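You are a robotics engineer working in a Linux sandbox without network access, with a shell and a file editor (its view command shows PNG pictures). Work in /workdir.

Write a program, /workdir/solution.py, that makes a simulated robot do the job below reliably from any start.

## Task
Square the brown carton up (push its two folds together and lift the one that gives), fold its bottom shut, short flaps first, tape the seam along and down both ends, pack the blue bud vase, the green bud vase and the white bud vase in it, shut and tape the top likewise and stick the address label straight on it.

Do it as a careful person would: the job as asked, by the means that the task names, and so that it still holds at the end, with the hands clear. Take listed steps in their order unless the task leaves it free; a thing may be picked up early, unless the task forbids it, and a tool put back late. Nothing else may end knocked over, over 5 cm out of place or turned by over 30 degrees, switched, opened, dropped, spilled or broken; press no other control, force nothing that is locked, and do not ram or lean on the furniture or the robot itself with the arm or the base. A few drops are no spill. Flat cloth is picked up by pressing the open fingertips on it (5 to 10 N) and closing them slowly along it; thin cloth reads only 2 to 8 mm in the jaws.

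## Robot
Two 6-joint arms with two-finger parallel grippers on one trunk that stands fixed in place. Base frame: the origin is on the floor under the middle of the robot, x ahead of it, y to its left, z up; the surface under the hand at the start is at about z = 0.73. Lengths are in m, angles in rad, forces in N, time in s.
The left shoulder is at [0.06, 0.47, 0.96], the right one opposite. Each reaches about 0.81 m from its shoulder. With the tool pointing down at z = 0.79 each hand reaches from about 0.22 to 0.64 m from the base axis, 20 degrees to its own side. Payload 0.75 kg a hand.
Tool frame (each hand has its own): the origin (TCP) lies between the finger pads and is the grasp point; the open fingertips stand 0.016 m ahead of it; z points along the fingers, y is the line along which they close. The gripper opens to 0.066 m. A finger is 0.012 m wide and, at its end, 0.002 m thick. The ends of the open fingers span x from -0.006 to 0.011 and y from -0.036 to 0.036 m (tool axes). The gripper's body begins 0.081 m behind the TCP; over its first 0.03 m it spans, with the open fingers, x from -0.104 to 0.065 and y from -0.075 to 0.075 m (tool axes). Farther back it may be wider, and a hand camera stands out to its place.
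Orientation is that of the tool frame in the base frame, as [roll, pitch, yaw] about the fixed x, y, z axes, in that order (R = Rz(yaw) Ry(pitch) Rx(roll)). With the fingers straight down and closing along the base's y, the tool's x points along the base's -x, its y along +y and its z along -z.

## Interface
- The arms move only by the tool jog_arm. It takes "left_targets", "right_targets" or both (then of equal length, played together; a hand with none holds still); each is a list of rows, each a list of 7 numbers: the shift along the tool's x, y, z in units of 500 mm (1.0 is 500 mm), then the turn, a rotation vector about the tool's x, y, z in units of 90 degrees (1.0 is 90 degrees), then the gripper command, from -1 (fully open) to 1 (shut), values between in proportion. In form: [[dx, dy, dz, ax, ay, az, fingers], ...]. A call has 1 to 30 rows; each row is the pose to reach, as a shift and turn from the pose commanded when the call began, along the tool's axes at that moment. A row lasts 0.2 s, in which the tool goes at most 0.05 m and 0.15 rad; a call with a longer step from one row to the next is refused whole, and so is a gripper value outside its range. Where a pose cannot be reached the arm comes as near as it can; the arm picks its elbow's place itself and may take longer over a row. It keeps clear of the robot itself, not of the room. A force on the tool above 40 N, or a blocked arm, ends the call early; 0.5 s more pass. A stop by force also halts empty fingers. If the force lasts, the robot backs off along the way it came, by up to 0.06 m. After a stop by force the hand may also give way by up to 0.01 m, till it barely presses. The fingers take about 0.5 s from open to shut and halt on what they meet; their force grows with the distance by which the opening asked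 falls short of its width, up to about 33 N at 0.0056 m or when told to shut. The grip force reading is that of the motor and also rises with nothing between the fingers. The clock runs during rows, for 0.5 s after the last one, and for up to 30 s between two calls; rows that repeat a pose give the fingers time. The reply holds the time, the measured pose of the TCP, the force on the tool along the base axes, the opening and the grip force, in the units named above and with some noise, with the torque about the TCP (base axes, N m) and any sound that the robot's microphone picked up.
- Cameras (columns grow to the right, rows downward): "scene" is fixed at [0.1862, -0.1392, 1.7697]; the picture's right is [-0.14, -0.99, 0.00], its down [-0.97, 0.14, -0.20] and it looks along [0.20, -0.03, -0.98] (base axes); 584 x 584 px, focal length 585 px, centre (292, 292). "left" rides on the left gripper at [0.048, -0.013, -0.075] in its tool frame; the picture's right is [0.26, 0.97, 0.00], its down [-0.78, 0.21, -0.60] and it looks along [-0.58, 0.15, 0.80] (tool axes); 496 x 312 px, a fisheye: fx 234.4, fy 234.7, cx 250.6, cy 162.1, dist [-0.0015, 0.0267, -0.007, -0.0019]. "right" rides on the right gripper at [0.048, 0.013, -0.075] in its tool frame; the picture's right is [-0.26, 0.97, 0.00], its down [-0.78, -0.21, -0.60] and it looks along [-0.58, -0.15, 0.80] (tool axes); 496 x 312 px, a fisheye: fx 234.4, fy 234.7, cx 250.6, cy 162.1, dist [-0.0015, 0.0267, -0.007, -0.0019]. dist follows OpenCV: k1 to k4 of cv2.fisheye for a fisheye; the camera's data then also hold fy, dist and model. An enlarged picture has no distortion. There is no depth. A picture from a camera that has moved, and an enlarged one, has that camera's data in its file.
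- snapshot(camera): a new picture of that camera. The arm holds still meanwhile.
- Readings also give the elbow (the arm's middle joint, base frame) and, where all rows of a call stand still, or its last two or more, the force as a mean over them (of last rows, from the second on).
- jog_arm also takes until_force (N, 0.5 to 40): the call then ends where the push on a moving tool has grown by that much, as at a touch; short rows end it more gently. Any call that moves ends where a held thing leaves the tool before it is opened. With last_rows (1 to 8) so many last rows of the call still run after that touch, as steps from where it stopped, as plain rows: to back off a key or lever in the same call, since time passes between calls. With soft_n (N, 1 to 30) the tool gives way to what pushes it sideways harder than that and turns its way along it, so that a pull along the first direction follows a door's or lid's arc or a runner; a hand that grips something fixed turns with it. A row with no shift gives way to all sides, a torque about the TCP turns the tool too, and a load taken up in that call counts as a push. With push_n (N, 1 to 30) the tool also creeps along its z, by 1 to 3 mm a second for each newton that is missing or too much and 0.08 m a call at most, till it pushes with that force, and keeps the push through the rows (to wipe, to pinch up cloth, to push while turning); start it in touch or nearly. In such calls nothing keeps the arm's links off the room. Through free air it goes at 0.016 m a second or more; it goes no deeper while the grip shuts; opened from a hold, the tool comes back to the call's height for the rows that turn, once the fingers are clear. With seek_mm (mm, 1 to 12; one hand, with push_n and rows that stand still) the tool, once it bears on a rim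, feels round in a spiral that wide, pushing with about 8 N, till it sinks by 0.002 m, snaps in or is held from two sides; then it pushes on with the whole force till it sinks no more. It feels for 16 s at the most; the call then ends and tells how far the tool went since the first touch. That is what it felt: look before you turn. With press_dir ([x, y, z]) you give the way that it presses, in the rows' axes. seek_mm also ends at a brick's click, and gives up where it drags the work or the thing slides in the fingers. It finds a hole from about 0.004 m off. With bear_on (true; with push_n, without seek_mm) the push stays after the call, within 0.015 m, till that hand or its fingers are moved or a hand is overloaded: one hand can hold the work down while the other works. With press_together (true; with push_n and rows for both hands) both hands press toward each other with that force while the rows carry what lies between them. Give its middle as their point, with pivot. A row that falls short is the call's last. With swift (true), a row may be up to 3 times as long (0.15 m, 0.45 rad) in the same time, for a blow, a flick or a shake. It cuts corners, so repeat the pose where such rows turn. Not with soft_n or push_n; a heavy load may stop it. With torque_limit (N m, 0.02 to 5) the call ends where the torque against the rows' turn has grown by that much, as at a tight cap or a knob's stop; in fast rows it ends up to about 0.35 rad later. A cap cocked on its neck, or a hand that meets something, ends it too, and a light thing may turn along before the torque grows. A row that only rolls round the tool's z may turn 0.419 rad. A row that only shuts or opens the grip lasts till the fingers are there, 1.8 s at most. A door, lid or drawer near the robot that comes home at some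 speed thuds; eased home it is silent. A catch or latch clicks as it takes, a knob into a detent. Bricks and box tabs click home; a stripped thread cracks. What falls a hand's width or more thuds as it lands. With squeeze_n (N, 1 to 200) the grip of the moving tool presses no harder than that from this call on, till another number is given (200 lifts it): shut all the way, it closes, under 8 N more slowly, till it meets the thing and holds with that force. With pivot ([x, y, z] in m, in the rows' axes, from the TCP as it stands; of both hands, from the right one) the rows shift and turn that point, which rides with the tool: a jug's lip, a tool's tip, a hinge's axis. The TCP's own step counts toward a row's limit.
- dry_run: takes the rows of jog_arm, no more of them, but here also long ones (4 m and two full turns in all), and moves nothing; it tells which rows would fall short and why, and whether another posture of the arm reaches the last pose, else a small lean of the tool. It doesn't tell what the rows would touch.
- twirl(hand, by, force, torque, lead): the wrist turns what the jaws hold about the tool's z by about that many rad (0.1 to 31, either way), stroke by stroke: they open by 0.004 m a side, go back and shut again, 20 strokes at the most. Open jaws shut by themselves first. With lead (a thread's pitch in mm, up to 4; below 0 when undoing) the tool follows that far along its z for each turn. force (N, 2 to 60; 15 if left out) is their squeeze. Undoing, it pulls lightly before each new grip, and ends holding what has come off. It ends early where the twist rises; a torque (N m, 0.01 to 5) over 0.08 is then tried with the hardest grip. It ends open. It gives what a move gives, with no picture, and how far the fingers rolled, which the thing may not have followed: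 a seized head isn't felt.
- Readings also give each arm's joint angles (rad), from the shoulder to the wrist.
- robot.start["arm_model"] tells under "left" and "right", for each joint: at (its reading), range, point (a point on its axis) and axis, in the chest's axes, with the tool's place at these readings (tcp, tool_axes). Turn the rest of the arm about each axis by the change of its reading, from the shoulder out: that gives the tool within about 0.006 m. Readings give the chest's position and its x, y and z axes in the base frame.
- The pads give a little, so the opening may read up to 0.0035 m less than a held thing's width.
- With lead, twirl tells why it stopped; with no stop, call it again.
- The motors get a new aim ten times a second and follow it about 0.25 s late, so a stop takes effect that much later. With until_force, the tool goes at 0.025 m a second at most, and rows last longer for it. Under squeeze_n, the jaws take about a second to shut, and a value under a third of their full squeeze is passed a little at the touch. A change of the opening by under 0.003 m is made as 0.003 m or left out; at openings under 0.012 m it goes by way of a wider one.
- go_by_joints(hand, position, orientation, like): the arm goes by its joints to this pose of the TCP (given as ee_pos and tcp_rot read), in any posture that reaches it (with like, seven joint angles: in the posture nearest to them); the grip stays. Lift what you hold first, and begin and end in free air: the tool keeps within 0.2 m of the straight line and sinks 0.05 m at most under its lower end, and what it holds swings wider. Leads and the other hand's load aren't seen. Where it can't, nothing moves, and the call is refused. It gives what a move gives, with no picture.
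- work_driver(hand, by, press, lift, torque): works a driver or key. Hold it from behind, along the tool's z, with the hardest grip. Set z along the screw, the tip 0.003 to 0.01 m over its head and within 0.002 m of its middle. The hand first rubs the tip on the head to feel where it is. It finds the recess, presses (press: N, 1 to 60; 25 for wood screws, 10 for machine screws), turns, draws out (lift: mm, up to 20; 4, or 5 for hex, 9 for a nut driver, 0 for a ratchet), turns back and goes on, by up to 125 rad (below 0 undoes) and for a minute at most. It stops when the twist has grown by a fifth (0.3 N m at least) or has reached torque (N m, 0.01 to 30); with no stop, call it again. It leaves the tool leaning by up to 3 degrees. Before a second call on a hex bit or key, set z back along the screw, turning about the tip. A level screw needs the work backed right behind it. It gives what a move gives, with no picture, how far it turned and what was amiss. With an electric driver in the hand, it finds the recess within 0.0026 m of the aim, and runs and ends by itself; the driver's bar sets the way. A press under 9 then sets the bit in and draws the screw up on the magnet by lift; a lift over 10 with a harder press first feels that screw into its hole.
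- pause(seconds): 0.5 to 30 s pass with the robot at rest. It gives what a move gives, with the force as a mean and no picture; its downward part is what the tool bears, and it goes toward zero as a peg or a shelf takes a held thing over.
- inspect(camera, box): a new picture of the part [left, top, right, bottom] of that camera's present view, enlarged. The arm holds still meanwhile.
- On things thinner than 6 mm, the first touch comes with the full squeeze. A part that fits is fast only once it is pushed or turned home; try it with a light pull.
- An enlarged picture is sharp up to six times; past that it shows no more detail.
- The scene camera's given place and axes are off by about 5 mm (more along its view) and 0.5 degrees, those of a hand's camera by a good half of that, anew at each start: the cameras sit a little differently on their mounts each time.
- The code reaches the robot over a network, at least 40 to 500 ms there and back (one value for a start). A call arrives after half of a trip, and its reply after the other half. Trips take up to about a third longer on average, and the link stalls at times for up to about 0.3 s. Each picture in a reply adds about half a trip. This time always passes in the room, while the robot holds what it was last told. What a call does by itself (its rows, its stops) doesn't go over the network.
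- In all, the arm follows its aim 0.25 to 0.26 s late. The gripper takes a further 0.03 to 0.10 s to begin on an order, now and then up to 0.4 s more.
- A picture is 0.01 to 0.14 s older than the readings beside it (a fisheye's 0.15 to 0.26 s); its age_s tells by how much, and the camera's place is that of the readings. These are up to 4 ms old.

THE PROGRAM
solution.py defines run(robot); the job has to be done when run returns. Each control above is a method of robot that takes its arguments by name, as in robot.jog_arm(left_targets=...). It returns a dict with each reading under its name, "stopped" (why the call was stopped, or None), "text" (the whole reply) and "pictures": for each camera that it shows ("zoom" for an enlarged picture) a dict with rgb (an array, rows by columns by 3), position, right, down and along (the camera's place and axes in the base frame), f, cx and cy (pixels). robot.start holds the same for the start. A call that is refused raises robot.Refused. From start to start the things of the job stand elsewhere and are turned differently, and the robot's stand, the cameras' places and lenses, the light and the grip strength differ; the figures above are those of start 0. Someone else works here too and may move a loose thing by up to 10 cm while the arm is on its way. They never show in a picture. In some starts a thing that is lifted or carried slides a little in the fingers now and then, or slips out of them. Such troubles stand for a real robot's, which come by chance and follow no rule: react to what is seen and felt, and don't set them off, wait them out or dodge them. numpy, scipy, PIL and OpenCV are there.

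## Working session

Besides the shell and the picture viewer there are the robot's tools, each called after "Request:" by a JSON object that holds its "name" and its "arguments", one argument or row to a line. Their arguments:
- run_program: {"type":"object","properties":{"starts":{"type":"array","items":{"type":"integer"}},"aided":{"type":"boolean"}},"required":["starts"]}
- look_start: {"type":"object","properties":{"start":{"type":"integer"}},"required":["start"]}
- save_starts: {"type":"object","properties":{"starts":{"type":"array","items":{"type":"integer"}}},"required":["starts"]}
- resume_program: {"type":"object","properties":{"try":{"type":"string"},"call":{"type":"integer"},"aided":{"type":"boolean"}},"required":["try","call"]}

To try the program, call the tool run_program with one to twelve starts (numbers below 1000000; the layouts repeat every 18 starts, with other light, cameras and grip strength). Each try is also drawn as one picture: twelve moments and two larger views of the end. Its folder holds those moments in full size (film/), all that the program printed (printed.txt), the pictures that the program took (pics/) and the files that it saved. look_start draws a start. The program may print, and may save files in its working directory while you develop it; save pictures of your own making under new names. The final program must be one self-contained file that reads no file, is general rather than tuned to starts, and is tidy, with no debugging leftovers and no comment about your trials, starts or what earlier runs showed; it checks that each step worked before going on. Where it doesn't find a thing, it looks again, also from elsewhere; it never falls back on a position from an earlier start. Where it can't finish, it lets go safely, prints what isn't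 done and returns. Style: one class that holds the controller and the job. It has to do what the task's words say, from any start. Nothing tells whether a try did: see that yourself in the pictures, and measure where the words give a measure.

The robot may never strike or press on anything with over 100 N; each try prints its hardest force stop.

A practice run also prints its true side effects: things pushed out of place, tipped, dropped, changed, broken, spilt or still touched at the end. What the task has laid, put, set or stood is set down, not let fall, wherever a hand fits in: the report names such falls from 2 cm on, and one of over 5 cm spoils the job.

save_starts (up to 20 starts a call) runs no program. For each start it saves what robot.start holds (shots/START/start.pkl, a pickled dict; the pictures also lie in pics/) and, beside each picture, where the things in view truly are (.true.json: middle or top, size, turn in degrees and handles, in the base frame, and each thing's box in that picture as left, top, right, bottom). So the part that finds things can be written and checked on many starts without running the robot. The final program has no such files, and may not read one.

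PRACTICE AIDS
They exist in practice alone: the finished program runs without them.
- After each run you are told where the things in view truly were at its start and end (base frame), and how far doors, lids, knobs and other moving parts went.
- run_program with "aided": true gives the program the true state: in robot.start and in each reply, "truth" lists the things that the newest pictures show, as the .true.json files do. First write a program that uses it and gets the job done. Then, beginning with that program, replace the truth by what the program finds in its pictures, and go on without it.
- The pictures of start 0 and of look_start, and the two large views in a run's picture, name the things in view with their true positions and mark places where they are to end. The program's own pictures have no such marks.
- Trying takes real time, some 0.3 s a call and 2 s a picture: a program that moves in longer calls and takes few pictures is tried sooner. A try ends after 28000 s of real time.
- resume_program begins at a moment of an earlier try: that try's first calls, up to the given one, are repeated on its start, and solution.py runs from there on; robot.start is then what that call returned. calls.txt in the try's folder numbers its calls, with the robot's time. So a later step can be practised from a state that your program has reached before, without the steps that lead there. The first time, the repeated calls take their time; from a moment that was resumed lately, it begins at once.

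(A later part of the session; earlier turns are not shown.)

```bash
cd /workdir/src; cat 6_control.py 9_job.py dev.py
```

```text
# ---------------------------------------------------------------- controller and job

class Trouble(Exception):
    """A step did not go as planned."""


# What an arm was last told: the joint readings aimed at, the way each joint last ran, the push and the pose sent for it.
Order = namedtuple('Order', 'aim sense push sent')
COLOURS = ('blue', 'green', 'white')
BOARD_SLIDE = 0.042
NO_PUSH = np.zeros(3)
# What a hand holds: its name, mass, centre of weight and outer points, and the hand's pose in that thing's frame.
Load = namedtuple('Load', 'name mass centre points grasp')
NO_LOAD = Load(None, 0.0, np.zeros(3), np.zeros((0, 3)), np.eye(4))


class Packer:
    def __init__(self, robot):
        self.robot = robot
        self.q, self.opening, self.heard = {}, {}, []
        self.read(robot.start)
        self.errors = np.zeros(len(ERROR_SPREAD))
        self.order = {side: Order(q, np.zeros(6), NO_PUSH, forward(side, q)) for side, q in self.q.items()}
        self.leads = {side: np.array([-JOINT_FRICTION, JOINT_FRICTION]) for side in SIDES}
        self.grip = {side: WIDE for side in SIDES}
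        self.load = {side: NO_LOAD for side in SIDES}
        self.whites = {camera: [] for camera in ERRORS}
        self.scene = None
        self.blocks = {'unknown': [(pose([0.42, -0.2, TABLE]), np.array([0.2, 0.6, 0.1]))]}
        self.sightings, self.places, self.vases = [], [], {}
        self.flat = self.tube = self.box = self.board = self.label = self.gun = self.edge = self.site = None
        self.upright = False

    # ------------------------------------------------------------ moving

    def read(self, reply):
        for side in SIDES:
            self.q[side] = np.delete(np.array(reply[side + '_joint angles'], float), 2)
            self.opening[side] = reply[side + '_opening']
        self.heard += re.findall(r'heard:.*', reply['text'])
        return reply

    def offsets(self, side):
        return self.errors[ERRORS[side]][:6]

    def at(self, side):
        return forward(side, self.q[side] + self.offsets(side))

    def goal(self, side):
        return forward(side, self.order[side].aim + self.offsets(side))

    def next_order(self, side, last, aim, push):
        """The order that brings the soft joints to an aim, against their friction, the weights and a push."""
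        sense = np.clip(last.sense + (aim - last.aim) / 0.002, -1, 1)
        lead = (self.leads[side][0] * (1 - sense) + self.leads[side][1] * (1 + sense)) / 2
        return Order(aim, sense, push, forward(side, aim + lead + give(side, aim, push, self.load[side][1:3])))

    def learn(self, side, run):
        """Corrects the leads of the joints that have just run through free air."""
        miss = np.clip(self.order[side].aim - self.q[side], -0.01, 0.01)
        self.leads[side] += miss * np.array([run < -0.005, run > 0.005])

    def send_by_joints(self, side, order):
        reply = self.read(self.robot.go_by_joints(
            hand=side, position=order.sent[:3, 3].tolist(), like=np.insert(order.aim, 2, 0).tolist(),
            orientation=Rotation.from_matrix(order.sent[:3, :3]).as_euler('xyz').tolist()))
        self.order[side] = order
        return reply

    def play(self, orders, grips=(), **options):
        """Plays equally long lists of orders as rows. After a stop both arms take up their orders again, once."""
        done, stops, count = 0, 0, len(next(iter(orders.values())))
        before = dict(self.grip)
        self.grip.update(grips)
        openings = {side: np.linspace(before[side], self.grip[side], count + 1)[1:] for side in orders}
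        while done < count:
            rows = {}
            for side in orders:
                steps = [inverse(self.order[side].sent) @ order.sent for order in orders[side][done:done + 30]]
                rows[side + '_targets'] = [[*(D[:3, 3] / 0.5).tolist(), *(rotation_vector(D[:3, :3]) / (90 * DEG)).tolist(),
                                            1 - 2 * float(opening) / WIDE] for D, opening in zip(steps, openings[side][done:])]
            reply = self.read(self.robot.jog_arm(**rows, **options))
            row = re.search(r'in row (\d+)', reply['text'])
            played = max(int(row.group(1)) - 3 if row else 0, 0) if reply['stopped'] else 30
            done = min(done + played, count)
            if played:
                self.order.update({side: orders[side][done - 1] for side in orders})
            if reply['stopped']:
                stops += 1
                for side in SIDES:
                    self.send_by_joints(side, self.order[side])
                if stops > 1:
                    raise Trouble('an arm was stopped: ' + str(reply['stopped']))

    def glide(self, step=0.03, grips=(), free=False, **paths):
        """Moves the hands in step along straight lines through poses, each alone or paired with a force to push with."""
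        paths = {side: path if isinstance(path, list) else [path] for side, path in paths.items()}
        poses, pushes = {side: [self.goal(side)] for side in paths}, {side: [self.order[side].push] for side in paths}
        for k in range(max(map(len, paths.values()))):
            ends = {side: split(path[min(k, len(path) - 1)]) for side, path in paths.items()}
            count = 1 + int(max(max(*np.divide(apart(poses[side][-1], T), (step, 0.1)), norm(push - pushes[side][-1]) / 5)
                                for side, (T, push) in ends.items()))
            for side, (T, push) in ends.items():
                poses[side] += between(poses[side][-1], T, count)
                pushes[side] += list(np.linspace(pushes[side][-1], push, count + 1)[1:])
        orders = {}
        for side in paths:
            qs = follow(side, self.order[side].aim + self.offsets(side), poses[side][1:])
            if qs is None or np.any(qs - self.offsets(side) < JOINT_LOW) or np.any(qs - self.offsets(side) > JOINT_HIGH):
                raise Trouble(f'the {side} arm cannot reach a pose')
            orders[side] = [self.order[side]]
            for q, push in zip(qs, pushes[side][1:]):
                orders[side].append(self.next_order(side, orders[side][-1], q - self.offsets(side), push))
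        self.play(self.in_short_rows(orders), grips)
        for side in paths if free else ():
            self.learn(side, orders[side][-1].aim - orders[side][max(-4, -len(orders[side]))].aim)

    @staticmethod
    def in_short_rows(orders):
        """The orders after the first, with more between them wherever a row would be too long."""
        rows = {side: [] for side in orders}
        for k in range(1, len(next(iter(orders.values())))):
            count = 1 + int(max(np.divide(apart(way[k - 1].sent, way[k].sent), (0.048, 0.145)).max() for way in orders.values()))
            for side, way in orders.items():
                rows[side] += [way[k]._replace(sent=T) for T in between(way[k - 1].sent, way[k].sent, count)]
        return rows

    def settle(self, step=0.03, grips=(), **paths):
        """Glides through free air and learns from where the joints come to rest."""
        self.glide(step, grips, True, **paths)

    def fingers(self, side, opening, squeeze=200):
        self.grip[side] = opening
        self.play({side: [self.order[side]] * 2}, squeeze_n=squeeze)

    def hold(self, side, name, mass, centre, points, grasp):
        """Notes that a hand holds a thing, whose centre of weight and outer points are given in its own frame."""
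        self.load[side] = Load(name, mass, apply(inverse(grasp), centre), apply(inverse(grasp), points), grasp)
        self.blocks.pop(name, None)

    def let_go(self, side, opening):
        self.load[side] = NO_LOAD
        self.glide(**{side: self.goal(side)})
        self.fingers(side, opening)

    def wait(self, seconds):
        self.read(self.robot.pause(seconds=seconds))

    def obstacles(self, without=()):
        return [block for name, blocks in self.blocks.items() if name not in without for block in blocks] + FIXTURES

    def clearances(self, side, qs):
        """Distance of an arm from each obstacle and from the other arm (rows), for postures (columns)."""
        points = np.vstack([hand_points(side, self.grip[side]), self.load[side].points])
        both = [qs if each == side else self.order[each].aim[None] + self.offsets(each) for each in SIDES]
        return np.vstack([room(side, qs, self.obstacles() + [TABLE_BLOCK], points), arm_gap(*both) + 0.01])

    def route(self, side, start, end):
        """Postures to pass on the way to the end, so that the arm comes no nearer to anything than it must."""
        needed = np.minimum(self.clearances(side, np.array([start, end])).min(axis=1), 0.025)

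        def slack(stations):
            qs = np.vstack([np.linspace(a, b, 3 + int(np.abs(b - a).max() / 0.06)) for a, b in zip([start] + stations, stations)])
            return (self.clearances(side, qs).min(axis=1) - needed).min()

        def lifted(q, angle):
            return [np.maximum(q - angle * np.eye(6)[1], JOINT_LOW + 0.1)] if angle else []

        lifts = sorted(itertools.product((0, 0.15, 0.35, 0.6), repeat=2), key=sum)
        best = (-np.inf, None)
        for middle, (first, last) in itertools.product(([], [PARK[side]]), lifts):
            stations = lifted(start, first) + middle + lifted(end, last) + [end]
            best = max(best, (slack(stations), stations), key=lambda pair: pair[0])
            if best[0] > -0.002:
                break
        if best[0] < -0.015:
            raise Trouble(f'the {side} arm finds no free way')
        return best[1]

    def swing(self, side, q, halvings=3):
        """Goes straight by the joints to a posture, in shorter stretches where the robot refuses a long one."""
        last = self.order[side]
        try:
            reply = self.send_by_joints(side, self.next_order(side, last, q - self.offsets(side), NO_PUSH))
        except self.robot.Refused:
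            if not halvings:
                raise Trouble(f'the {side} arm cannot change its posture')
            for stop in ((last.aim + self.offsets(side) + q) / 2, q):
                self.swing(side, stop, halvings - 1)
            return
        if reply['stopped']:
            for each in SIDES:
                self.send_by_joints(each, last if each == side else self.order[each])
            raise Trouble(f'the {side} arm was stopped on its way')
        self.learn(side, self.order[side].aim - last.aim)

    def ferry(self, side, q):
        """Glides gently to a posture along the way that the joints take."""
        start = self.order[side].aim + self.offsets(side)
        self.settle(0.04, **{side: list(forward(side, np.linspace(start, q, 2 + int(np.abs(q - start).max() / 0.09))[1:]))})
        if np.abs(self.q[side] + self.offsets(side) - q).max() > 0.3:
            self.swing(side, q)

    def travel(self, side, q, opening=None):
        if opening is not None and opening != self.grip[side]:
            self.fingers(side, opening)
        for station in self.route(side, self.order[side].aim + self.offsets(side), q):
            (self.ferry if self.load[side].name else self.swing)(side, station)

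    def reach(self, side, poses, opening=None):
        """Travels to the first of some poses, in the posture that suits all of them."""
        qs = easiest(side, poses)
        if qs is None or ease(qs) < -0.12:
            raise Trouble(f'the {side} arm cannot reach the work')
        self.travel(side, qs[0], opening)

    def park(self, *sides):
        for side in sides or SIDES:
            self.travel(side, PARK[side] + self.offsets(side))

    # ------------------------------------------------------------ looking

    def developed(self, picture, camera):
        """A picture as a view, with its camera as it was given."""
        view = dict(picture, camera=camera, q=self.q.get(camera))
        view.update({name: np.array(picture[name], float) for name in ('position', 'right', 'down', 'along')})
        whites = self.whites[camera]
        white = table_colour(view) if len(whites) < (1 if camera == 'scene' else 5) else None
        whites += [] if white is None else [white]
        view['maps'] = tint_maps(view['rgb'], np.median(whites, axis=0) if whites else np.ones(3))
        return view

    def snapshot(self, camera):
        if camera != 'scene':
            self.wait(0.5)
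        return self.developed(self.robot.snapshot(camera=camera)['pictures'][camera], camera)

    def zoom(self, centre, half):
        """The scene camera's enlarged view of so much round a point."""
        size = np.array(self.scene['rgb'].shape[1::-1])
        span = min(half * self.scene['f'] / norm(centre - self.scene['position']), size.min() / 2)
        middle = np.clip(project(self.scene, np.asarray(centre)), span, size - span)
        box = [int(v) for v in (*(middle - span), *(middle + span))]
        return self.developed(self.robot.inspect(camera='scene', box=box)['pictures']['zoom'], 'scene')

    def true(self, *views):
        return [corrected(view, self.errors) for view in views]

    def tour(self, side, target, distance, count, pitches=(40, 55, 70, 85), facing=Z):
        """Yields a hand's views of a point, from the nearest good posture on through postures far from each other."""
        qs = viewpoints(side, np.asarray(target), distance, pitches)
        if len(qs):
            sights = unit(apply(forward(side, qs), MOUNT[side][None])[:, 0] - target)
            qs = qs[(self.clearances(side, qs).min(axis=0) > 0.035) & (sights @ facing > 0.4)]
        weights = np.array([2, 2, 2, 1, 1.5, 0.6])
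        gaps = norm((qs - self.q[side]) * weights) if len(qs) else []
        for k in range(min(count, len(qs))):
            q = qs[np.argmax(gaps) if k else np.argmin(gaps)]
            gaps = np.minimum(gaps if k else np.inf, norm((qs - q) * weights))
            self.travel(side, q, None if self.load[side].name else WIDE)
            yield self.snapshot(side)

    # ------------------------------------------------------------ the job

    def square(self):
        if self.flat is None:
            self.flat = self.measure_flat(3)
            self.note_carton(flat_shape(self.flat), self.flat)
        try:
            self.make_room()
            self.drag_flat()
            self.open_carton()
        finally:
            self.flat = None
        self.note('tube', self.tube[:2], self.tube[2:] / DEG)  # dev
        if abs(self.tube[3] - np.pi / 2) > 9 * DEG:
            raise Trouble('the carton is not square')

    def stand(self):
        self.site = plan_work(self.obstacles(['carton']), self.edge)[0]
        self.note('site', self.site, np.array(list(work_margins(self.site, self.obstacles(['carton']), self.edge))))  # dev
        self.stand_carton(self.site)
        self.find_box()

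    def place_box(self):
        self.find_box()
        self.shove()

    def spread(self):
        self.place_box()
        if max(self.box[4 + FRONT], self.box[4 + BACK]) > -6 * DEG:
            self.spread_flaps()

    def shut_short(self):
        self.place_box()
        self.fold_short_flaps()
        self.find_box()
        if min(self.box[4 + NEAR], self.box[4 + FAR]) < 76 * DEG:
            raise Trouble('a short flap stands too high')

    def shut_and_tape(self):
        self.place_box()
        self.fold_long_flaps()
        self.take_gun()
        self.tape_seam()
        self.put_gun()
        if not self.tape_is_on():
            raise Trouble('the tape does not cover the seam and both ends')

    def turn(self):
        self.find_box()
        self.turn_over()
        self.find_box()

    def pack(self, colour):
        self.place_box()
        self.find_vases(COLOURS[COLOURS.index(colour):])
        self.park()
        self.pack_vase(colour)

    def stick_label(self):
        self.place_box()
        self.find_label()
        skew, pitch = self.label_hold()
        self.note('hold', skew, pitch)  # dev
        self.take_label(skew)
        self.lay_label(skew, pitch)
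        self.park()

    def recover(self):
        """Takes the hands clear of the work and puts back what they hold."""
        for side in ('right', 'left'):
            now = self.goal(side)
            back = shifted(now, -0.04 * now[:3, 2] * (now[2, 2] > -0.77 and not self.load[side].name))
            for rise in (0.09, 0.05, 0.02) if now[2, 3] < 0.97 else ():
                try:
                    self.glide(0.015, **{side: [back, raised(back, rise)]})
                    break
                except Trouble:
                    continue
        for side in SIDES:
            if self.load[side].name == 'gun':
                self.put_gun()
            elif self.load[side].name in COLOURS:
                self.set_vase_down(side, self.vases[self.load[side].name])
        self.park()

    def attempt(self, name, step):
        """Does a step, and again after trouble. Tells whether it got done."""
        for _ in range(3):
            try:
                step()
                return True
            except Trouble as trouble:
                print(f'Trouble with {name}: {trouble}.')
                self.recover()
        return False

    def steps(self):
        def shutting(end):
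            return [(f'folding the short {end} flaps', self.shut_short), (f'shutting and taping the {end}', self.shut_and_tape)]

        return [('looking round', self.survey), ('squaring the carton', self.square), ('standing the carton', self.stand),
                ('spreading the bottom flaps', self.spread), *shutting('bottom'), ('turning the carton over', self.turn),
                ('spreading the top flaps', self.spread),
                *[(f'packing the {colour} vase', partial(self.pack, colour)) for colour in COLOURS],
                *shutting('top'), ('sticking the label on', self.stick_label)]

    def work(self, first=0):
        steps = self.steps()
        for k, (name, step) in list(enumerate(steps))[first:]:
            if not self.attempt(name, step):
                print('Not done: ' + ', '.join(name for name, _ in steps[k:]) + '.')
                return
        print('The carton is packed, taped and labelled.')



# ================================================================ development only
import pickle, time, traceback, builtins
LOG = open('log.txt', 'w', buffering=1)
def print(*a, loud=False):
    builtins.print(*a, file=LOG)
    if loud or globals().get('LOUD'): builtins.print(*a)
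np.set_printoptions(precision=3, suppress=True, linewidth=200)


def true_box(things):
    A, B = [], []
    side = {'left': (-0.10175, 0, 0.0445), 'right': (0.10175, 0, 0.0445), 'front': (0, 0.06675, 0.048), 'back': (0, -0.06675, 0.048)}
    for t in things:
        w = t['name'].split()
        if w[:2] != ['brown', 'carton'] or w[-1] == 'inside': continue
        x, y, h = side['front' if len(w) == 2 else w[2]]
        if w[-1] == 'flap': A.append([x, y, h if w[3] == 'top' else -h]); B.append(t['pivot'])
        else: A.append([x, y, 0]); B.append(t['centre'])
    if len(A) < 3: return None
    A, B = np.array(A), np.array(B); R = Rotation.align_vectors(B - B.mean(0), A - A.mean(0))[0].as_matrix()
    return pose(B.mean(0) - R @ A.mean(0), R)


def true_gun(things, guess):
    g = [t for t in things if t['name'] == 'red tape gun']
    if not g: return None
    g = g[0]
    def T(v): return pose(guess[:3, 3] + v[:3], Rotation.from_rotvec(v[3:]).as_matrix() @ guess[:3, :3])
    def f(v):
        G = T(v); x = G[:3, 0]
        r = [G[:3] @ [-0.1415, 0.051, 0, 1] - g['centre'], G[:3] @ [-0.2345, 0.0335, 0, 1] - g['handles'][0], [0.1 * (np.arccos(G[2, 2]) - g['tilt'] * DEG)], 0.002 * v[3:], [0.1 * (x[1] * np.cos(g['yaw'] * DEG) - x[0] * np.sin(g['yaw'] * DEG))]]
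        r.append([0.5 * (np.abs(G[2, :3]) @ [0.307, 0.125, 0.058] - g['foot_top_z'][1] + g['foot_top_z'][0])])
        return np.concatenate(r)
    return T(min((least_squares(f, np.r_[0, 0, 0, guess[:3, 1] * a]) for a in (0.01, 0.3, -0.3)), key=lambda r: r.cost).x)


class Spy:
    """Passes calls on to the robot and keeps the last reply, the truth and the time."""
    def __init__(self, robot):
        self.inner, self.start, self.Refused = robot, robot.start, robot.Refused
        self.things, self.known, self.time, self.calls, self.last = [], {}, 0, 0, robot.start
    def __getattr__(self, name):
        def call(**k):
            try: r = getattr(self.inner, name)(**k)
            except self.Refused as e:
                print('   refused', name, str(e)[:120]); raise
            self.calls += 1; self.time = r.get('time', self.time)
            if 'left_ee_pos' in r: self.last = r
            if r.get('truth'):
                self.things = r['truth']
                for t in r['truth']: self.known[t['name']] = t
            extra = [l[:150] for l in r['text'].split('\n') if l and not l.startswith(('left', 'right', 'time', 'chest', 'stops so far', 'heard: rip'))]
            if extra and name in ('jog_arm', 'go_by_joints'): print('   >>', self.calls, extra)
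            return r
        return call


class Dev(Packer):
    def __init__(self, robot, state=None):
        self.shots = []; self.tag = ''; self.log = []
        super().__init__(Spy(robot))
        if state:
            d = pickle.load(open('/workdir/runs/' + state + '.pkl', 'rb')); self.robot.calls = d.pop('calls'); self.robot.known = d.pop('known')
            d['order'] = {s: Order(*o) for s, o in d['order'].items()}
            d['load'] = {s: Load(*o) for s, o in d['load'].items()}
            self.__dict__.update(d)
            if 'STOOD' in globals(): self.__dict__.update(STOOD)
    def developed(self, picture, camera):
        v = super().developed(picture, camera)
        self.shots.append(dict({k: x for k, x in v.items() if k != 'maps'}, call=self.robot.calls, truth=self.robot.things, tag=self.tag, errors=self.errors.copy(), white=np.median(self.whites[camera], axis=0) if self.whites[camera] else np.ones(3), qs=dict(self.q)))
        return v
    def play(self, orders, *a, **k):
        super().play(orders, *a, **k); self.jot(orders, 'jog')
    def send_by_joints(self, side, order):
        r = super().send_by_joints(side, order); self.jot([side], 'joints'); return r
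    def jot(self, sides, how):
        r = self.robot.last
        self.log += [(s, how, self.q[s].copy(), tuple(self.order[s]), np.r_[r[s + '_force'], r[s + '_wrist_torque']], self.tag, self.load[s].mass) for s in sides]
    def mark(self, name):
        self.wait(0.5)
        d = {k: v for k, v in self.__dict__.items() if k not in ('robot', 'shots', 'sightings', 'log')}
        d['order'] = {s: tuple(o) for s, o in self.order.items()}; d['load'] = {s: tuple(o) for s, o in self.load.items()}; d['calls'] = self.robot.calls; d['known'] = self.robot.known
        d['sightings'] = [({k: x for k, x in v.items() if k not in ('maps', 'rgb')}, k, e) for v, k, e in self.sightings]
        pickle.dump(d, open(name + '.pkl', 'wb')); print('MARK', name, 'call', self.robot.calls, 't', self.robot.time)
    def note(self, *what): print('  ', *what)
    def attempt(self, name, step):
        self.tag = name; self.count = getattr(self, 'count', -1) + 1; self.mark('m%d' % self.count); print('STEP', self.count, name)
        try: return super().attempt(name, step)
        finally:
            self.see('after'); self.vrep()
            if self.box is not None and 'label' in name: self.lab('label')
    def recover(self):
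        print('TROUBLE', self.count, 'call', self.robot.calls, traceback.format_exc().strip().split('\n')[-1][-90:], loud=True); print(traceback.format_exc()[-900:]); self.rep(); self.see('trouble', half=0.4)
        print('  things', [(t['name'], t['centre'], t.get('tilt')) for t in self.robot.things if 'carton' not in t['name']])
        return super().recover()
    def save(self):
        pickle.dump(dict(shots=self.shots, errors=self.errors, known=self.robot.known, log=self.log), open('shots.pkl', 'wb'))
    def flaps(self):
        return ' '.join(''.join(w[0] for w in t['name'].split()[2:]) + '=%.1f' % t['now'] for t in sorted(self.robot.things, key=lambda t: t['name']) if 'now' in t)
    def grasp_from_truth(self):
        G0 = self.at('right') @ inverse(self.grasp); G = true_gun(self.robot.things, G0); B = true_box(self.robot.things)
        if G is None or B is None: return print('   gun unseen')
        G = shifted(G, standing(self.box, self.upright)[:3, 3] - B[:3, 3]) if not hasattr(self, 'gauge') else shifted(G, self.gauge)
        D = inverse(G0) @ G
        print('    gun slip', np.round(rotation_vector(D[:3, :3]) / DEG, 1), np.round(D[:3, 3] * 1000), 'roller', apply(inverse(standing(self.box, self.upright)), G[:3, 3]) - LONG_H * Z, self.opening['right'], len(self.heard), self.heard[-1:])
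        return G
    def lab(self, tag):
        self.zoom(standing(self.box, True)[:3, 3] + 0.05 * Z, 0.12); B = true_box(self.robot.things)
        for t in self.robot.things:
            if t['name'] == 'address label' and B is not None:
                B = B @ pose(0 * Z, spin(2, np.pi * (B[:3, 0] @ toward(self.box[2]) < 0)))
                print('   ', tag, np.round(1000 * (apply(inverse(B), t['centre']) - (LONG_H + CARD / 2) * Z), 1), 'yaw %.1f' % ((t['yaw'] - bearing(B[:3, 0]) / DEG) % 180 - 90), t['tilt'], t['foot_top_z'], 'box', B[:2, 3], round(bearing(B[:3, 0]) / DEG, 1))
    def vrep(self):
        B = true_box(self.robot.things)
        if B is not None and self.box is not None:
            if B[2, 2] < 0: return
            B = B @ pose(0 * Z, spin(2, np.pi * (B[:3, 0] @ toward(self.box[2]) < 0)))
            print('    vases', *[(np.round(1000 * (apply(inverse(B), t['centre']) + (LONG_H - CARD / 2 - 0.035) * Z)).astype(int).tolist(), t['tilt']) for t in self.robot.things if t['name'] == 'bud vase'])
    def rep(self, tag=''):
        r = self.robot.last
        print(' ', tag, *[f"{s[0]} {tip_of(self.at(s))} e{np.round((self.at(s) - self.goal(s))[:3, 3] * 1000).astype(int)} F{np.round(r[s + '_force']).astype(int)}" for s in SIDES])
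    def see(self, tag='', at=(0.39, -0.2, 0.82), half=0.22):
        self.tag = tag; self.zoom(np.array(at), half); B = true_box(self.robot.things)
        print(f' [{self.robot.time:.0f}] {tag}:', self.flaps(), '' if B is None else f'box {B[:3, 3]} yaw {bearing(B[:3, 0]) / DEG:.1f} z {B[:3, 2].round(2)}')
        return B


def run(robot):
    job = Dev(robot, globals().get('STATE'))
    t0 = time.time()
    try: experiment(job)
    except Exception: print(traceback.format_exc()[-600:], loud=True)
    finally: job.save(); print('end', job.robot.time, 'calls', job.robot.calls, 'real %.0f' % (time.time() - t0), 'step', getattr(job, 'count', None), loud=True)
```

```bash
cd /workdir/src; sed -n 1,270p 8_stages.py
```

```text
    # ------------------------------------------------------------ squaring the carton

    def survey(self):
        self.flat = self.measure_flat(6)
        self.find_vases(COLOURS)
        self.find_label()
        self.park('left')
        self.find_gun()
        self.note_carton(flat_shape(self.flat), self.flat)
        self.blocks.pop('unknown', None)
        self.edge = min(np.vstack(flat_shape(self.flat) + board_shape(self.board))[:, 0].min(), 0.295)

    def make_room(self):
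        """Where the vases crowd the carton, slides their board a little to the left."""
        sides = [(toward(self.board[2] + k * np.pi / 2), BOARD_HALF[k % 2]) for k in range(4)]
        way, half = max(sides, key=lambda side: side[0][1])
        stand = self.obstacles(('carton', 'board', *COLOURS))
        slid = [(shifted(T, way * BOARD_SLIDE), size) for name in ('board', *COLOURS) for T, size in self.blocks[name]]
        margin = plan_squaring(self.flat, self.obstacles(['carton']))[1]
        if margin > 0.018 or spare(board_shape(self.board)[0] + way * BOARD_SLIDE, stand) < 0.005:
            return
        if plan_squaring(self.flat, stand + slid)[1] < margin + 0.003:
            return

        def pusher(travel, height):
            return tip_at([*self.board[:2], TABLE + height] + way * (travel - half), tool(bearing(way), 58), -0.001)

        self.reach('right', [pusher(-0.02, 0.08), pusher(BOARD_SLIDE, 0)], WIDE)
        self.settle(0.015, right=pusher(-0.015, 0.03))
        self.settle(0.01, right=pusher(-0.01, 0.009))
        self.glide(0.005, right=[pusher(0, 0.009), (pusher(BOARD_SLIDE, 0.009), 2 * way)])
        self.glide(0.01, right=[pusher(BOARD_SLIDE - 0.01, 0.012), pusher(0, 0.1)])
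        self.park('right')
        self.find_vases(COLOURS)
        self.park('left')

    def flat_is_at(self, place):
        view = self.true(self.zoom([*place[:2], TABLE], 0.24))
        now, share, _ = refine(view, 'brown', flat_shape, place, [0.02, 0.02, 0.1], (0.02, 0.01, 0.004))
        return share > 0.5 and norm(now[:2] - place[:2]) < 0.005 and abs(now[2] - place[2]) < 2 * DEG

    def drag_flat(self):
        """Slides the flat carton to where both hands have room to square it."""
        for _ in range(4):
            blocks = self.obstacles(['carton'])
            site, margin = plan_squaring(self.flat, blocks)
            if min(squaring_margins(self.flat, self.flat, blocks)) > min(margin - 0.004, 0.02):
                return
            self.reach('right', [dragging(self.flat, 0.07), dragging(site, 0)], WIDE)
            self.settle(0.015, right=dragging(self.flat, 0.035))
            if self.flat_is_at(self.flat):
                self.settle(0.01, right=dragging(self.flat, 0.02))
                self.glide(0.004, right=[dragging(self.flat, 0.0095), (dragging(self.flat, 0.0095), -6 * Z)])
                self.glide(0.008, right=[(dragging(p, 0.0095), -6 * Z) for p in np.linspace(self.flat, site, 12)])
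                self.glide(0.01, right=[dragging(site, 0.0095), dragging(site, 0.06)])
            self.blocks['carton'] += carton_blocks(flat_shape(site), level(*site[:2], TABLE, site[2]))
            self.flat = self.measure_flat(3)
            self.note_carton(flat_shape(self.flat), self.flat)
        raise Trouble('the flat carton could not be brought within reach')

    def open_carton(self):
        """Pushes the two folds together, lifts the right one and bends the carton past square, since it springs back."""
        G, blocks = floor_frame(self.flat), self.obstacles(['carton'])
        roll = max((-90, 90), key=lambda each: backstop_leeway(G, each, blocks))
        left, right = G, G

        def hands(stop, lift):
            return dict(left=left @ backstop(roll, *stop), right=right @ lifter(*lift))

        def arc(*span):
            return dict(left=carry(left, [holding(roll, a) for a in np.linspace(*span)]),
                        right=carry(right, [(raising(a), raising_push(a)) for a in np.linspace(*span)]))

        def tips():
            return tip_of(self.at('left'), 0.002), tip_of(self.at('right'), 0.002, -WIDE / 2)

        self.reach('left', [G @ backstop(roll, -0.112, 0.1), G @ backstop(roll, -0.1, 0)], 0)
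        self.reach('right', [G @ T for T in [lifter(0.242, 0.1)] + OPENING_POSES], WIDE)
        self.settle(0.015, **hands((-0.112, 0.04), (0.242, 0.04)))
        if not self.flat_is_at(self.flat):
            raise Trouble('the flat carton has been moved')
        self.settle(0.015, **hands((-0.112, 0.015), (0.242, 0.015)))
        self.glide(0.005, **hands((-0.112, -0.004), (0.242, -0.004)))
        left, right = (level(*G[:2, 3], tip[2], self.flat[2]) for tip in tips())
        self.settle(0.01, **hands((-0.115, 0.03), (0.255, 0.03)))
        self.settle(0.005, **hands((-0.113, 0.015), (0.25, 0.02)))
        self.settle(0.004, **hands((-0.109, 0.0035), (0.24, 0.0105)))
        self.glide(0.004, **hands((-0.1015, 0.002), (0.2285, 0.0095)))
        self.note('touch', apply(inverse(left), tips()[0]), apply(inverse(right), tips()[1]))  # dev
        self.glide(0.004, **arc(2, 2, 1))
        self.glide(0.006, **arc(4, 36, 9))
        self.note('36', apply(inverse(left), tips()[0]), apply(inverse(right), tips()[1]), norm(np.subtract(*tips())))  # dev
        if abs(norm(np.subtract(*tips())) - 0.315) > 0.009:
            self.glide(0.006, **arc(32, 2, 6))
            self.glide(0.01, **hands((-0.112, 0.004), (0.242, 0.01)))
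            self.glide(**hands((-0.112, 0.1), (0.242, 0.1)))
            raise Trouble('the fold did not give')
        self.glide(0.01, **arc(42, 90, 11))
        self.glide(right=carry(right, [(T, raising_push(90)) for T in (raising(90, 87), bending(90))]))
        self.glide(0.02, left=[left @ backstop(roll, *spot) for spot in ((-0.113, 0.035, 46), (-0.13, 0.11, 50), (-0.26, 0.17))])
        self.glide(0.01, right=carry(right, [(bending(a), raising_push(a)) for a in range(95, 136, 5)]))
        self.wait(25)
        self.glide(0.01, right=[(right @ bending(a), -Z * (a - 85) / 6) for a in range(130, 89, -5)] + [right @ bending(90, 0.05)])
        guess = np.array([*G[:2, 3], self.flat[2], np.pi / 2])
        self.note_carton(tube_shape(guess), guess)
        self.park('left')
        self.tube = self.find_tube(guess)

    def stand_carton(self, site):
        """Takes the lying carton by its upper bottom flap and stands it on its top flaps."""
        hinge = apply(lying(*self.tube), [HALF_W * np.cos(self.tube[3]), HALF_W * np.sin(self.tube[3]) + CARD / 2, LONG_H])
        heading, turned = self.tube[2] + np.pi / 2, site[2] - np.pi / 2
        back, end = 0.05 * toward(heading), apply(standing(site, False), [0, -HALF_W - CARD / 2, LONG_H - 0.0005])
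        way = [pinching([*hinge[:2], 0.965], heading, 70), pinching([*end[:2], 0.965], turned, 97), pinching(end, turned, 95)]
        self.reach('right', [pinching(hinge - back + 0.06 * Z, heading, 30), pinching(hinge, heading, 30)] + way, WIDE)
        self.settle(right=pinching(hinge - back - 0.008 * Z, heading, 30))
        self.glide(0.012, right=[pinching(hinge - 0.008 * Z, heading, 30), pinching(hinge, heading, 30)])
        self.fingers('right', 0)
        self.note('pinch', self.opening['right'])  # dev
        self.glide(0.02, right=way)
        self.fingers('right', 0.033)
        self.glide(right=pinching(end + 0.09 * Z, turned, 85))
        self.note_box(site, 0, 0)

    # ------------------------------------------------------------ shutting the flaps

    def bring(self, waypoints, opening=0):
        """Brings both hands to the start of their ways in the carton's frame, coming from above. Gives that frame."""
        frame = standing(self.box, self.upright)
        for side, way in waypoints.items():
            self.reach(side, carry(frame, [raised(way[0], 0.06)] + way), opening)
        self.settle(0.02, **{side: carry(frame, [raised(way[0], 0.03)]) for side, way in waypoints.items()})
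        frame = self.follow_box()
        self.settle(0.01, **{side: carry(frame, [split(way[0])[0]]) for side, way in waypoints.items()})
        return frame

    def both(self, frame, step, waypoint, *spans):
        """Glides both hands through a waypoint function's values for each of the arguments in spans."""
        self.glide(step, **{side: carry(frame, [waypoint(side, *np.atleast_1d(each)) for each in spans]) for side in SIDES})

    def lift_off(self, *sides, height=0.07):
        self.glide(**{side: shifted(self.goal(side), height * Z) for side in sides or SIDES})

    def spread_flaps(self):
        """Bends the long flaps outward, since the short ones cannot pass them where they lean in."""
        leans = {'left': self.box[4 + BACK] / DEG, 'right': self.box[4 + FRONT] / DEG}
        frame = self.bring({side: [spreading(side, leans[side] + 18), spreading(side, -28)] for side in SIDES}, STRADDLE)
        self.glide(0.006, **{side: carry(frame, [spreading(side, leans[side])]) for side in SIDES})
        self.both(frame, 0.006, spreading, -14, -28)
        self.rep('spread')  # dev
        self.wait(6)
        self.both(frame, 0.008, spreading, -14, 9)
        self.lift_off()
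        self.note_box(self.box, 0, -7)

    def tuck(self, frame, flap):
        """Bends a short flap far down with one finger; the other one, outside the wall, keeps the carton from sliding."""
        self.glide(grips={'right': 0.052}, right=carry(frame, [tucking(flap, 0.07, -0.055, 0, 0.052)]))
        self.settle(0.01, right=carry(frame, [tucking(flap, 0.067, -0.035, 0, 0.052)]))
        self.glide(0.006, right=carry(frame, [tucking(flap, 0.066, 0, 3, 0.052), tucking(flap, 0.066, 0.008, 5, 0.052)]))
        self.glide(0.005, {'right': 0.04}, right=carry(frame, [tucking(flap, 0.066, 0.033, 7, 0.04)]))
        self.rep('tuck')  # dev
        self.wait(20)
        self.glide(0.006, {'right': 0.06}, right=carry(frame, [tucking(flap, 0.054, 0.012, 2, 0.06)]))
        self.glide(0.015, right=carry(frame, [tucking(flap, 0.054, -0.055, 0, 0.06)]))

    def fold_short_flaps(self):
        """Folds both short flaps in together, then bends each far down, so that it springs back only to level."""
        frame = self.bring({side: WORK_POSES[side][side == 'left'] for side in SIDES})
        self.both(frame, 0.008, folding_short, *np.linspace(0, 103, 12))
        self.rep('short')  # dev
        self.wait(4)
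        self.glide(0.01, right=carry(frame, [folding_short('right', a)[0] for a in (85, 70, 55, 40)]))
        self.tuck(frame, FAR)
        self.glide(0.01, left=carry(frame, [folding_short('left', a)[0] for a in (85, 70, 55, 40)]))
        self.glide(left=shifted(self.goal('left'), frame[:3, :3] @ [0.1, -0.03, 0.05]))
        self.tuck(self.follow_box([70, self.box[4 + FRONT] / DEG, 86, self.box[4 + BACK] / DEG]), NEAR)
        self.lift_off('right')
        self.note_box(self.box, 88, -5)

    def fold_long_flaps(self):
        """Folds both long flaps in together and leaves the left hand holding them down."""
        start = min(self.box[4 + FRONT], self.box[4 + BACK], 0) / DEG
        frame = self.bring({side: [folding_long(side, start, 0.015), folding_long(side, 90)] for side in SIDES})
        self.both(frame, 0.008, folding_long, *np.linspace(start, 90, 11))
        self.rep('long')  # dev
        self.wait(6)
        self.glide(left=carry(frame, [holding_down(0, 0, 8), holding_down(0, -10, 8)]))
        self.glide(0.004, {'left': TWO_TIPS}, left=carry(frame, [holding_down(TWO_TIPS, -10, 8)]))
        self.glide(left=carry(frame, [holding_down(TWO_TIPS, 0, 10)]))
        self.rep('two')  # dev
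        self.glide(left=carry(frame, [holding_down(TWO_TIPS, 0, 18)]), right=carry(frame, [folding_long('right', 90)[0]]))
        self.glide(right=shifted(self.goal('right'), frame[:3, :3] @ [0, 0.05, 0.07]))
        self.rep('held')  # dev
        self.note_box(self.box, 90, 90)

    # ------------------------------------------------------------ taping

    def hold_gun(self, grasp):
        self.hold('right', 'gun', 0.4, [-0.11, 0.04, 0], GUN_POINTS, grasp)

    @property
    def grasp(self):
        return self.load['right'].grasp

    def gun_way(self, place, grasp):
        """Postures from above the lying gun down to its handle. The hand may come a little askew, for its wrist's sake."""
        ways = []
        for skew in np.array([0, 4, -4, 8, -8]) * DEG:
            T = level(*place[:2], GUN_Z, place[2]) @ grasp
            T[:3, :3] = spin(2, skew) @ T[:3, :3]
            qs = easiest('right', [raised(T, height) for height in (0.12, 0.08, 0.04, 0)])
            ways += [] if qs is None else [(min(ease(qs), 0.1) - 0.2 * abs(skew), qs)]
        if not ways:
            raise Trouble('the tape gun is out of reach')
        return max(ways, key=lambda way: way[0])[1]

    def take_gun(self):
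        for _ in range(3):
            self.find_gun()
            qs = self.gun_way(self.gun, GUN_GRASP)
            self.travel('right', qs[0], GUN_OPENING)
            self.note('gun q', qs[0], qs[-1], ease(qs))  # dev
            self.settle(0.02, right=forward('right', qs[2]))
            gun, share, hits = refine(self.true(self.snapshot('right')), 'red', gun_shape, self.gun, [0.005, 0.005, 0.03], (0.008, 0.004))
            self.note('gun near', (gun - self.gun) * [1000, 1000, 1 / DEG], share, hits)  # dev
            if share > 0.5 and hits > 8:
                break
            self.glide(right=forward('right', qs[0]))
        else:
            raise Trouble('the tape gun does not keep still')
        self.settle(0.01, right=forward('right', qs[3]))
        self.fingers('right', 0)
        self.note('handle', self.opening['right'])  # dev
        self.hold_gun(GUN_GRASP)
        self.glide(0.012, right=forward('right', qs[0]))
        self.measure_grasp()

    def put_gun(self):
        qs = self.gun_way(self.gun, self.grasp)
        high, _, near, down = forward('right', qs)
        self.travel('right', qs[0])
        self.settle(0.02, right=near)
        self.glide(0.005, right=down)
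        self.let_go('right', GUN_OPENING)
        self.glide(right=high)
        self.blocks['gun'] = gun_blocks(self.gun)

    def measure_grasp(self):
        """Finds with the hand's camera how the gun sits in the fingers."""
        view, hand, within = self.true(self.snapshot('right')), self.at('right'), inverse(self.grasp)
        slip, share, _ = refine(view, 'red', lambda p: placed(hand @ twist(p) @ within, GUN_RED), np.zeros(6),
                                [0.01, 0.002, 0.01, 0.02, 0.2, 0.02], (0.02, 0.012, 0.006, 0.003))
        self.note('slip', slip[:3] * 1000, slip[3:] / DEG, share)  # dev
        if share < 0.5 or not 0.017 < self.opening['right'] < 0.028:
            raise Trouble('the tape gun is not in the fingers as it should be')
        self.hold_gun(self.grasp @ inverse(twist(slip)))

    def run_gun(self, step, *spots):
        """Leads the roller through spots: x, height and the handle's angle, then the push along the seam and down."""
        frame, self.heard = standing(self.box, self.upright), []
        waypoints = [(gun_at(*spot[:3]) @ self.grasp, np.array([spot[3], 0, -spot[4]]) if spot[3:] else NO_PUSH) for spot in spots]
        self.glide(step, right=carry(frame, waypoints))
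        self.note('gun', np.array(spots[-1]), (inverse(frame) @ self.at('right') @ inverse(self.grasp))[:3, 3] - LONG_H * Z, self.heard)  # dev
        return ' '.join(self.heard)

    def start_tape(self):
        """Presses the tape's end on the far wall, till the roll is heard to unwind, and takes the roller over the edge."""
        clear, touch = -ROLLER_OUT - 0.009, -ROLLER_OUT
        self.run_gun(0.02, (clear - 0.015, 0, 108), (clear - 0.005, -0.03, 108))
```

```bash
cd /workdir/src; sed -n 271,500p 8_stages.py; cat t_util.py; cat x/all.py; cat ../dev/lg.sh
```

```text
        for height, force in ((-0.029, 6), (-0.025, 7), (-0.021, 9)):
            if 'rip' in self.run_gun(0.005, (clear, height, 108), (touch, height, 108), (touch, height, 108, force, 3)):
                break
        else:
            raise Trouble('the tape did not stick to the wall')
        self.run_gun(0.005, (clear, height, 108), (clear, -0.008, 108), (touch, -0.008, 108), (touch, -0.008, 108, 6, 3))
        self.run_gun(0.005, (clear, -0.008, 108))
        self.run_gun(0.008, (clear, ROLLER_UP + 0.011, 100), (-0.09, ROLLER_UP + 0.011, 88), (-0.09, ROLLER_UP + 0.003, 85))

    def roll_tape(self, height, stretch):
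        """Rolls lightly along the top and presses at each place, which also tells how high the top is. Gives that height."""
        for x, degrees in stretch:
            if 'snap' in self.run_gun(0.008, (x, height, degrees, 2, 3), (x, height, degrees, 0, 6)):
                raise Trouble('the tape has torn')
            roller = inverse(standing(self.box, self.upright)) @ self.at('right') @ inverse(self.grasp)
            height = np.clip(roller[2, 3] - LONG_H + 0.0005, ROLLER_UP - 0.009, ROLLER_UP + 0.009)
            self.run_gun(0.008, (x, height, degrees, 2, 3))
        return height

    def end_tape(self, height):
        """Takes the roller over the near edge, rolls the tape down the wall and tears it off."""
        clear, touch = ROLLER_OUT + 0.008, ROLLER_OUT
        self.run_gun(0.006, (0.095, height, 55, 2, 3), (0.1, height + 0.008, 50), (clear, height + 0.002, 40), (clear, -0.011, 32))
        for force in (8, 11, 14):
            if 'rip' in self.run_gun(0.006, (touch, -0.011, 32), (touch, -0.011, 32, -force, 3)):
                break
        self.run_gun(0.005, (touch, -0.034, 30, -force, 5), (touch, -0.034, 30, -force - 2, 4))
        self.run_gun(0.012, (clear, -0.036, 30), (0.19, 0.0365, 45))

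    def tape_is_on(self):
        """Looks at the seam and at both end walls, to see whether the tape stands out from the card all along them."""
        frame = standing(self.box, self.upright)

        def taped(view, spots):
            view = self.true(view)[0]
            middle, *sides = (np.log(colours_at(view, apply(frame, spots + y * Y))) for y in (0.012, -0.04, 0.04))
            return np.mean(np.minimum(*(norm(middle - side) for side in sides)) > 0.1) > 0.85

        self.park()
        found = [taped(self.zoom(frame[:3, 3], 0.16), grid(np.linspace(-0.092, 0.092, 30), [0], [LONG_H]))]
        for side in SIDES:
            leg = grid([-SIGN[side] * (HALF_L + CARD)], [0], LONG_H - np.linspace(0.008, 0.03, 8))
            views = self.tour(side, apply(frame, leg[4]), 0.2, 2, (55, 70, 85, 100), -SIGN[side] * frame[:3, 0])
            found.append(any(taped(view, leg) for view in views))
            self.park(side)
        self.note('tape', found)  # dev
        return all(found)

    def tape_seam(self):
        """Runs the gun up the far wall, along the seam and down the near wall, while the left hand holds the carton."""
        frame = standing(self.box, self.upright)
        self.reach('right', [frame @ T @ self.grasp for T in TAPE_WAY])
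        self.measure_grasp()
        self.start_tape(); self.measure_grasp()
        height = self.roll_tape(ROLLER_UP - 0.001, [(-0.09, 85), (-0.05, 85), (-0.01, 85)])
        self.measure_grasp()
        self.glide(left=carry(frame, [holding_down(TWO_TIPS, 0, 0, gap=0.02)]))
        self.glide(0.01, {'left': 0.02}, left=carry(frame, [holding_down(0.02, 0, 0, -0.057, 0.02)]))
        self.glide(0.008, left=carry(frame, [holding_down(0.02, 0, force, -0.057) for force in (0, 14)]))
        self.rep('aside')  # dev
        height = self.roll_tape(height, [(0.022, 82), (0.054, 70), (0.083, 59)])
        self.measure_grasp()
        self.end_tape(height)
        self.glide(left=carry(frame, [holding_down(0.02, 0, 0, -0.057, 0.02), holding_down(0.02, 0, 0, -0.15, 0.08)]))
        self.glide(right=carry(frame, [gun_at(0.12, 0.06, 70, 0.03) @ self.grasp]))
        self.measure_grasp()

    # ------------------------------------------------------------ moving the standing carton

    def clamp(self, y, z, site):
        """Clamps the carton by its end walls and slides it to a site. Gives its frame there."""
        frame = self.bring({side: [clamping(side, y, z, 0.014), clamping(side, y, z)] for side in SIDES})
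        self.both(frame, 0.004, clamping, (y, z), (y, z, 0, CLAMP))
        frames = [standing(place, self.upright) for place in np.linspace(self.box[:3], site, 6)]
        self.glide(0.008, **{side: [carry(each, [clamping(side, y, z, 0, CLAMP)])[0] for each in frames] for side in SIDES})
        self.box[:3] = site
        self.note_carton(box_shape(self.box, self.upright), self.box)
        return frames[-1]

    def shove(self):
        """Brings the carton back to its site where it has strayed from it."""
        if norm(self.box[:2] - self.site[:2]) > 0.012 or abs(self.box[2] - self.site[2]) > 5 * DEG:
            z = 0.005 if self.upright else -0.041
            self.both(self.clamp(0, z, self.site), 0.012, clamping, (0, z), (0, z, 0.02), (0, z + 0.1, 0.025))
            self.find_box()

    def turn_over(self):
        """Lifts the carton by two spots under its centre of weight, so that it swings round between the fingertips."""
        frame = self.clamp(-0.005, -0.041, self.site)
        self.both(frame, 0.004, clamping, (0.01, -0.026, 0, CLAMP), (0, 0.014, 0, CLAMP))
        self.wait(2)
        self.both(frame, 0.005, clamping, (-0.015, 0.001, 0, CLAMP), (0.006, -0.024, 0, CLAMP))
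        self.both(frame, 0.008, clamping, (0.006, -0.024), (0.006, -0.024, 0.02), (0.01, 0.06, 0.025))
        self.upright = True
        self.note_box(self.site, 0, 0)

    # ------------------------------------------------------------ packing

    def look_at_vase(self, side, colour):
        """Measures a vase with the camera of the hand that is about to take it."""
        foot = seek_vase(self.true(self.snapshot(side)), colour, self.vases[colour], 0.02, self.ground, 0.002)
        if foot is None:
            raise Trouble(f'the {colour} vase has been moved')
        self.note('vase', colour, (foot - self.vases[colour]) * 1000)  # dev
        self.note_vase(colour, foot)

    def take_vase(self, side, colour, heading, pitch):
        def hand(back):
            return vase_frame(self.vases[colour], heading) @ on_neck(pitch, back)

        self.reach(side, [hand(0.06), hand(0)], NECK_OPENING)
        self.look_at_vase(side, colour)
        self.settle(0.012, **{side: hand(0.027)})
        self.look_at_vase(side, colour)
        self.settle(0.006, **{side: [hand(0.018), hand(0)]})
        self.fingers(side, 0, 20)
        self.note('neck', self.opening[side])  # dev
        self.hold(side, colour, 0.1, 0.03 * Z, VASE_POINTS, on_neck(pitch))
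        self.glide(0.01, **{side: raised(hand(0), 0.035)})
        self.check_vase(side)

    def check_vase(self, side):
        if not 0.016 < self.opening[side] < 0.026:
            raise Trouble('a vase is not in the fingers')

    def set_vase_down(self, side, foot):
        colour, grasp = self.load[side].name, self.load[side].grasp
        pitch = -np.arcsin(grasp[2, 2]) / DEG
        down = vase_frame(foot, best_hold(side, foot, (pitch,), self.obstacles())[0][0]) @ grasp
        self.reach(side, [raised(down, 0.035), down])
        self.check_vase(side)
        self.settle(0.01, **{side: raised(down, 0.012)})
        self.glide(0.004, **{side: raised(down, -0.002)})
        self.let_go(side, NECK_OPENING)
        self.lift_off(side)
        self.note_vase(colour, foot)

    def relay(self, colour, pitches):
        """Has the left hand bring a vase within the right one's reach."""
        foot, blocks = self.vases[colour], self.obstacles([colour])
        (heading, pitch), _ = best_hold('left', foot, (80, 70, 60), blocks)
        spot, margin = plan_relay(foot, pitch, pitches, self.blocks['board'][0], self.edge, blocks)
        self.note('relay', spot, margin)  # dev
        if margin < 0:
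            raise Trouble(f'there is no room to hand the {colour} vase on')
        self.take_vase('left', colour, heading, pitch)
        self.set_vase_down('left', spot)
        self.park('left')

    def pack_vase(self, colour):
        slot = SLOTS[COLOURS.index(colour)]
        (heading, pitch), margin = best_hold('right', self.vases[colour], slot[2], self.obstacles([colour]))
        if margin < 0.01:
            self.relay(colour, slot[2])
            (heading, pitch), _ = best_hold('right', self.vases[colour], slot[2], self.obstacles([colour]))
        self.take_vase('right', colour, heading, pitch)

        def way(skew):
            return [standing(self.box, True) @ T @ on_neck(pitch) for T in packing_way(slot, skew)]

        skew = max((0, -5, 5, -10, 10), key=lambda each: min(ease(easiest('right', way(each))), 0.15) - 0.002 * abs(each))
        self.reach('right', way(skew))
        self.check_vase('right')
        self.follow_box()
        self.settle(0.012, right=way(skew)[1:3])
        self.glide(0.005, right=way(skew)[3:])
        self.rep('down')  # dev
        self.let_go('right', 0.036)
        self.glide(0.01, right=[raised(way(skew)[-1], 0.02), shifted(way(skew)[2], -0.01 * standing(self.box, True)[:3, 0] * np.sign(slot[0][0]))])
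        self.lift_off('right', height=0.08)

    # ------------------------------------------------------------ the label

    def label_hold(self):
        """The skew with which the left hand takes the label and the pitch with which it lays it on."""
        def margins(hold):
            yield 0.02 - 0.0001 * sum(hold) + 0.0036
            yield leeway('left', carry(level(*self.label[:2], LABEL_Z, self.label[2]), peeling_way(hold[0])), LABEL_OPENING,
                         self.obstacles(['feeder']) + [TABLE_BLOCK])
            yield leeway('left', carry(standing(self.box, True) @ LABEL_PLACE, sticking_way(*hold)), 0, self.obstacles(['carton']))

        return best_of(itertools.product((0, 15, 30, 45), (36, 48)), margins)[0]

    def take_label(self, skew):
        way = [level(*self.label[:2], LABEL_Z, self.label[2]) @ T for T in peeling_way(skew)]
        self.reach('left', way, LABEL_OPENING)
        self.settle(0.01, left=way[1])
        self.glide(0.002, {'left': 0}, left=way[2])
        self.fingers('left', 0)
        self.rep('shut')  # dev
        self.glide(0.006, left=way[3:])
        self.hold('left', 'label', 0, 0 * Z, held_label_shape([LABEL_HALF[0], 0, 0, 35 * DEG, 0])[0], on_label(skew, 28, 35))

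    def lay_label(self, skew, pitch):
        """Holds the label over its place, corrects by what the cameras see, lays it down and has the right hand press it."""
        place = standing(self.box, True) @ LABEL_PLACE
        self.reach('left', [place @ T for T in sticking_way(skew, pitch)])
        place = aim = self.follow_box() @ LABEL_PLACE
        self.settle(0.01, left=aim @ on_label(skew, pitch, pitch + 7, 0, 0.01))
        end = apply(place, LABEL_HALF * X)
        views = self.true(self.zoom(end, 0.12), *self.tour('right', end, 0.2, 1, (50, 65), unit(place[:3, 0] + Z)))
        guess = [*end[:2], bearing(place[:3, 0]), (pitch + 7) * DEG, end[2] + 0.01]
        found, share, _ = refine(views, 'paper', held_label_shape, guess, [0.01, 0.01, 0.1, 0.1, 0.003], (0.015, 0.008, 0.004, 0.003))
        self.note('label', (found - guess) * [1000, 1000, 1 / DEG, 1 / DEG, 1000], share)  # dev
        if share < 0.4:
            raise Trouble('the label is not in the fingers')
        aim = level(*end, guess[2]) @ inverse(level(*found[:2], end[2], found[2])) @ aim
        self.reach('right', carry(place, [pressing(0.034, 0, 0.05), pressing(-0.04, 0)]), 0)
        way = [aim @ T for T in sticking_way(skew, pitch)]
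        self.settle(0.004, left=raised(way[1], 0.01))
        self.glide(0.004, left=way[1:5])
        self.press(place, [(0.036, 0), (0.01, 0)])
        self.glide(0.01, right=carry(place, [pressing(0.01, 0, 0.006), pressing(0.01, 0), pressing(0.01, 0, 0, 7)]))
        self.let_go('left', 0.008)
        self.glide(0.004, left=way[5])
        self.glide(left=raised(shifted(way[5], -0.04 * way[5][:3, 2]), 0.04))
        self.glide(0.01, right=carry(place, [pressing(0.01, 0), pressing(0.01, 0, 0.03)]))
        self.park('left')
        self.press(place, itertools.product((-0.024, -0.043, 0, 0.022, 0.043), (0, -0.021, 0.021)))
        self.lift_off('right')

    def press(self, frame, spots):
        for x, y in spots:
            self.glide(0.012, right=carry(frame, [pressing(x, y, 0.012), pressing(x, y), pressing(x, y, 0, 7), pressing(x, y, 0, 7),
                                                  pressing(x, y), pressing(x, y, 0.012)]))

import sys,pickle,time,glob,json
sys.path.insert(0,'/workdir/dev')
from lay import things
sys.path.insert(0,'/workdir/src')
from lib import *
np.set_printoptions(precision=3,suppress=True,linewidth=200)
def prep(p,white=None):
    p=dict(p); 
    for k in('position','right','down','along'): p[k]=np.array(p[k])
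    p['maps']=tint_maps(p['rgb'],table_colour(p) if white is None else white); return p
def draw(view,solids_list,crop=None):
    im=np.ascontiguousarray(view['rgb'][:,:,::-1])
    for solids in solids_list:
        for u in outline(view,solids,0.008)[1]: cv2.circle(im,(int(u[0]),int(u[1])),1,(255,0,255),-1)
    return im
def tile(ims,cols,w,out='/workdir/view/a.png'):
    ims=[cv2.resize(i,(w,int(w*i.shape[0]/i.shape[1])),interpolation=cv2.INTER_AREA) for i in ims]; rows=[]
    for k in range(0,len(ims),cols):
        r=ims[k:k+cols]; h=max(i.shape[0] for i in r); row=np.zeros((h,w*cols,3),np.uint8)
        for j,i in enumerate(r): row[:i.shape[0],j*w:(j+1)*w]=i
        rows.append(row)
    cv2.imwrite(out,np.vstack(rows))
STARTS=list(range(18))+list(range(1001,1021))
def shots(run):
    D=pickle.load(open(f'/workdir/runs/{run}/shots.pkl','rb')); out=[]
    for v in D['shots']:
        v=dict(v); v['maps']=tint_maps(v['rgb'],v['white']); v['raw']=v; out.append(corrected(v,D['errors']))
    return out,D
def state(path): return pickle.load(open(f'/workdir/runs/{path}.pkl','rb'))
def obst(d,without=()): return [b for n,bs in d['blocks'].items() if n not in without for b in bs]+FIXTURES

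def experiment(J):
    J.work()
#!/bin/bash
# lg.sh run [grep -v pattern]: compact log
grep -v -E "^ +(File|~|\^|self\.|return|try:|step\(|raise|for |Traceback)|^Traceback|^$|^   gun \[|${2:-zzzz}" /workdir/runs/$1/log.txt | cut -c1-${W:-210}
```

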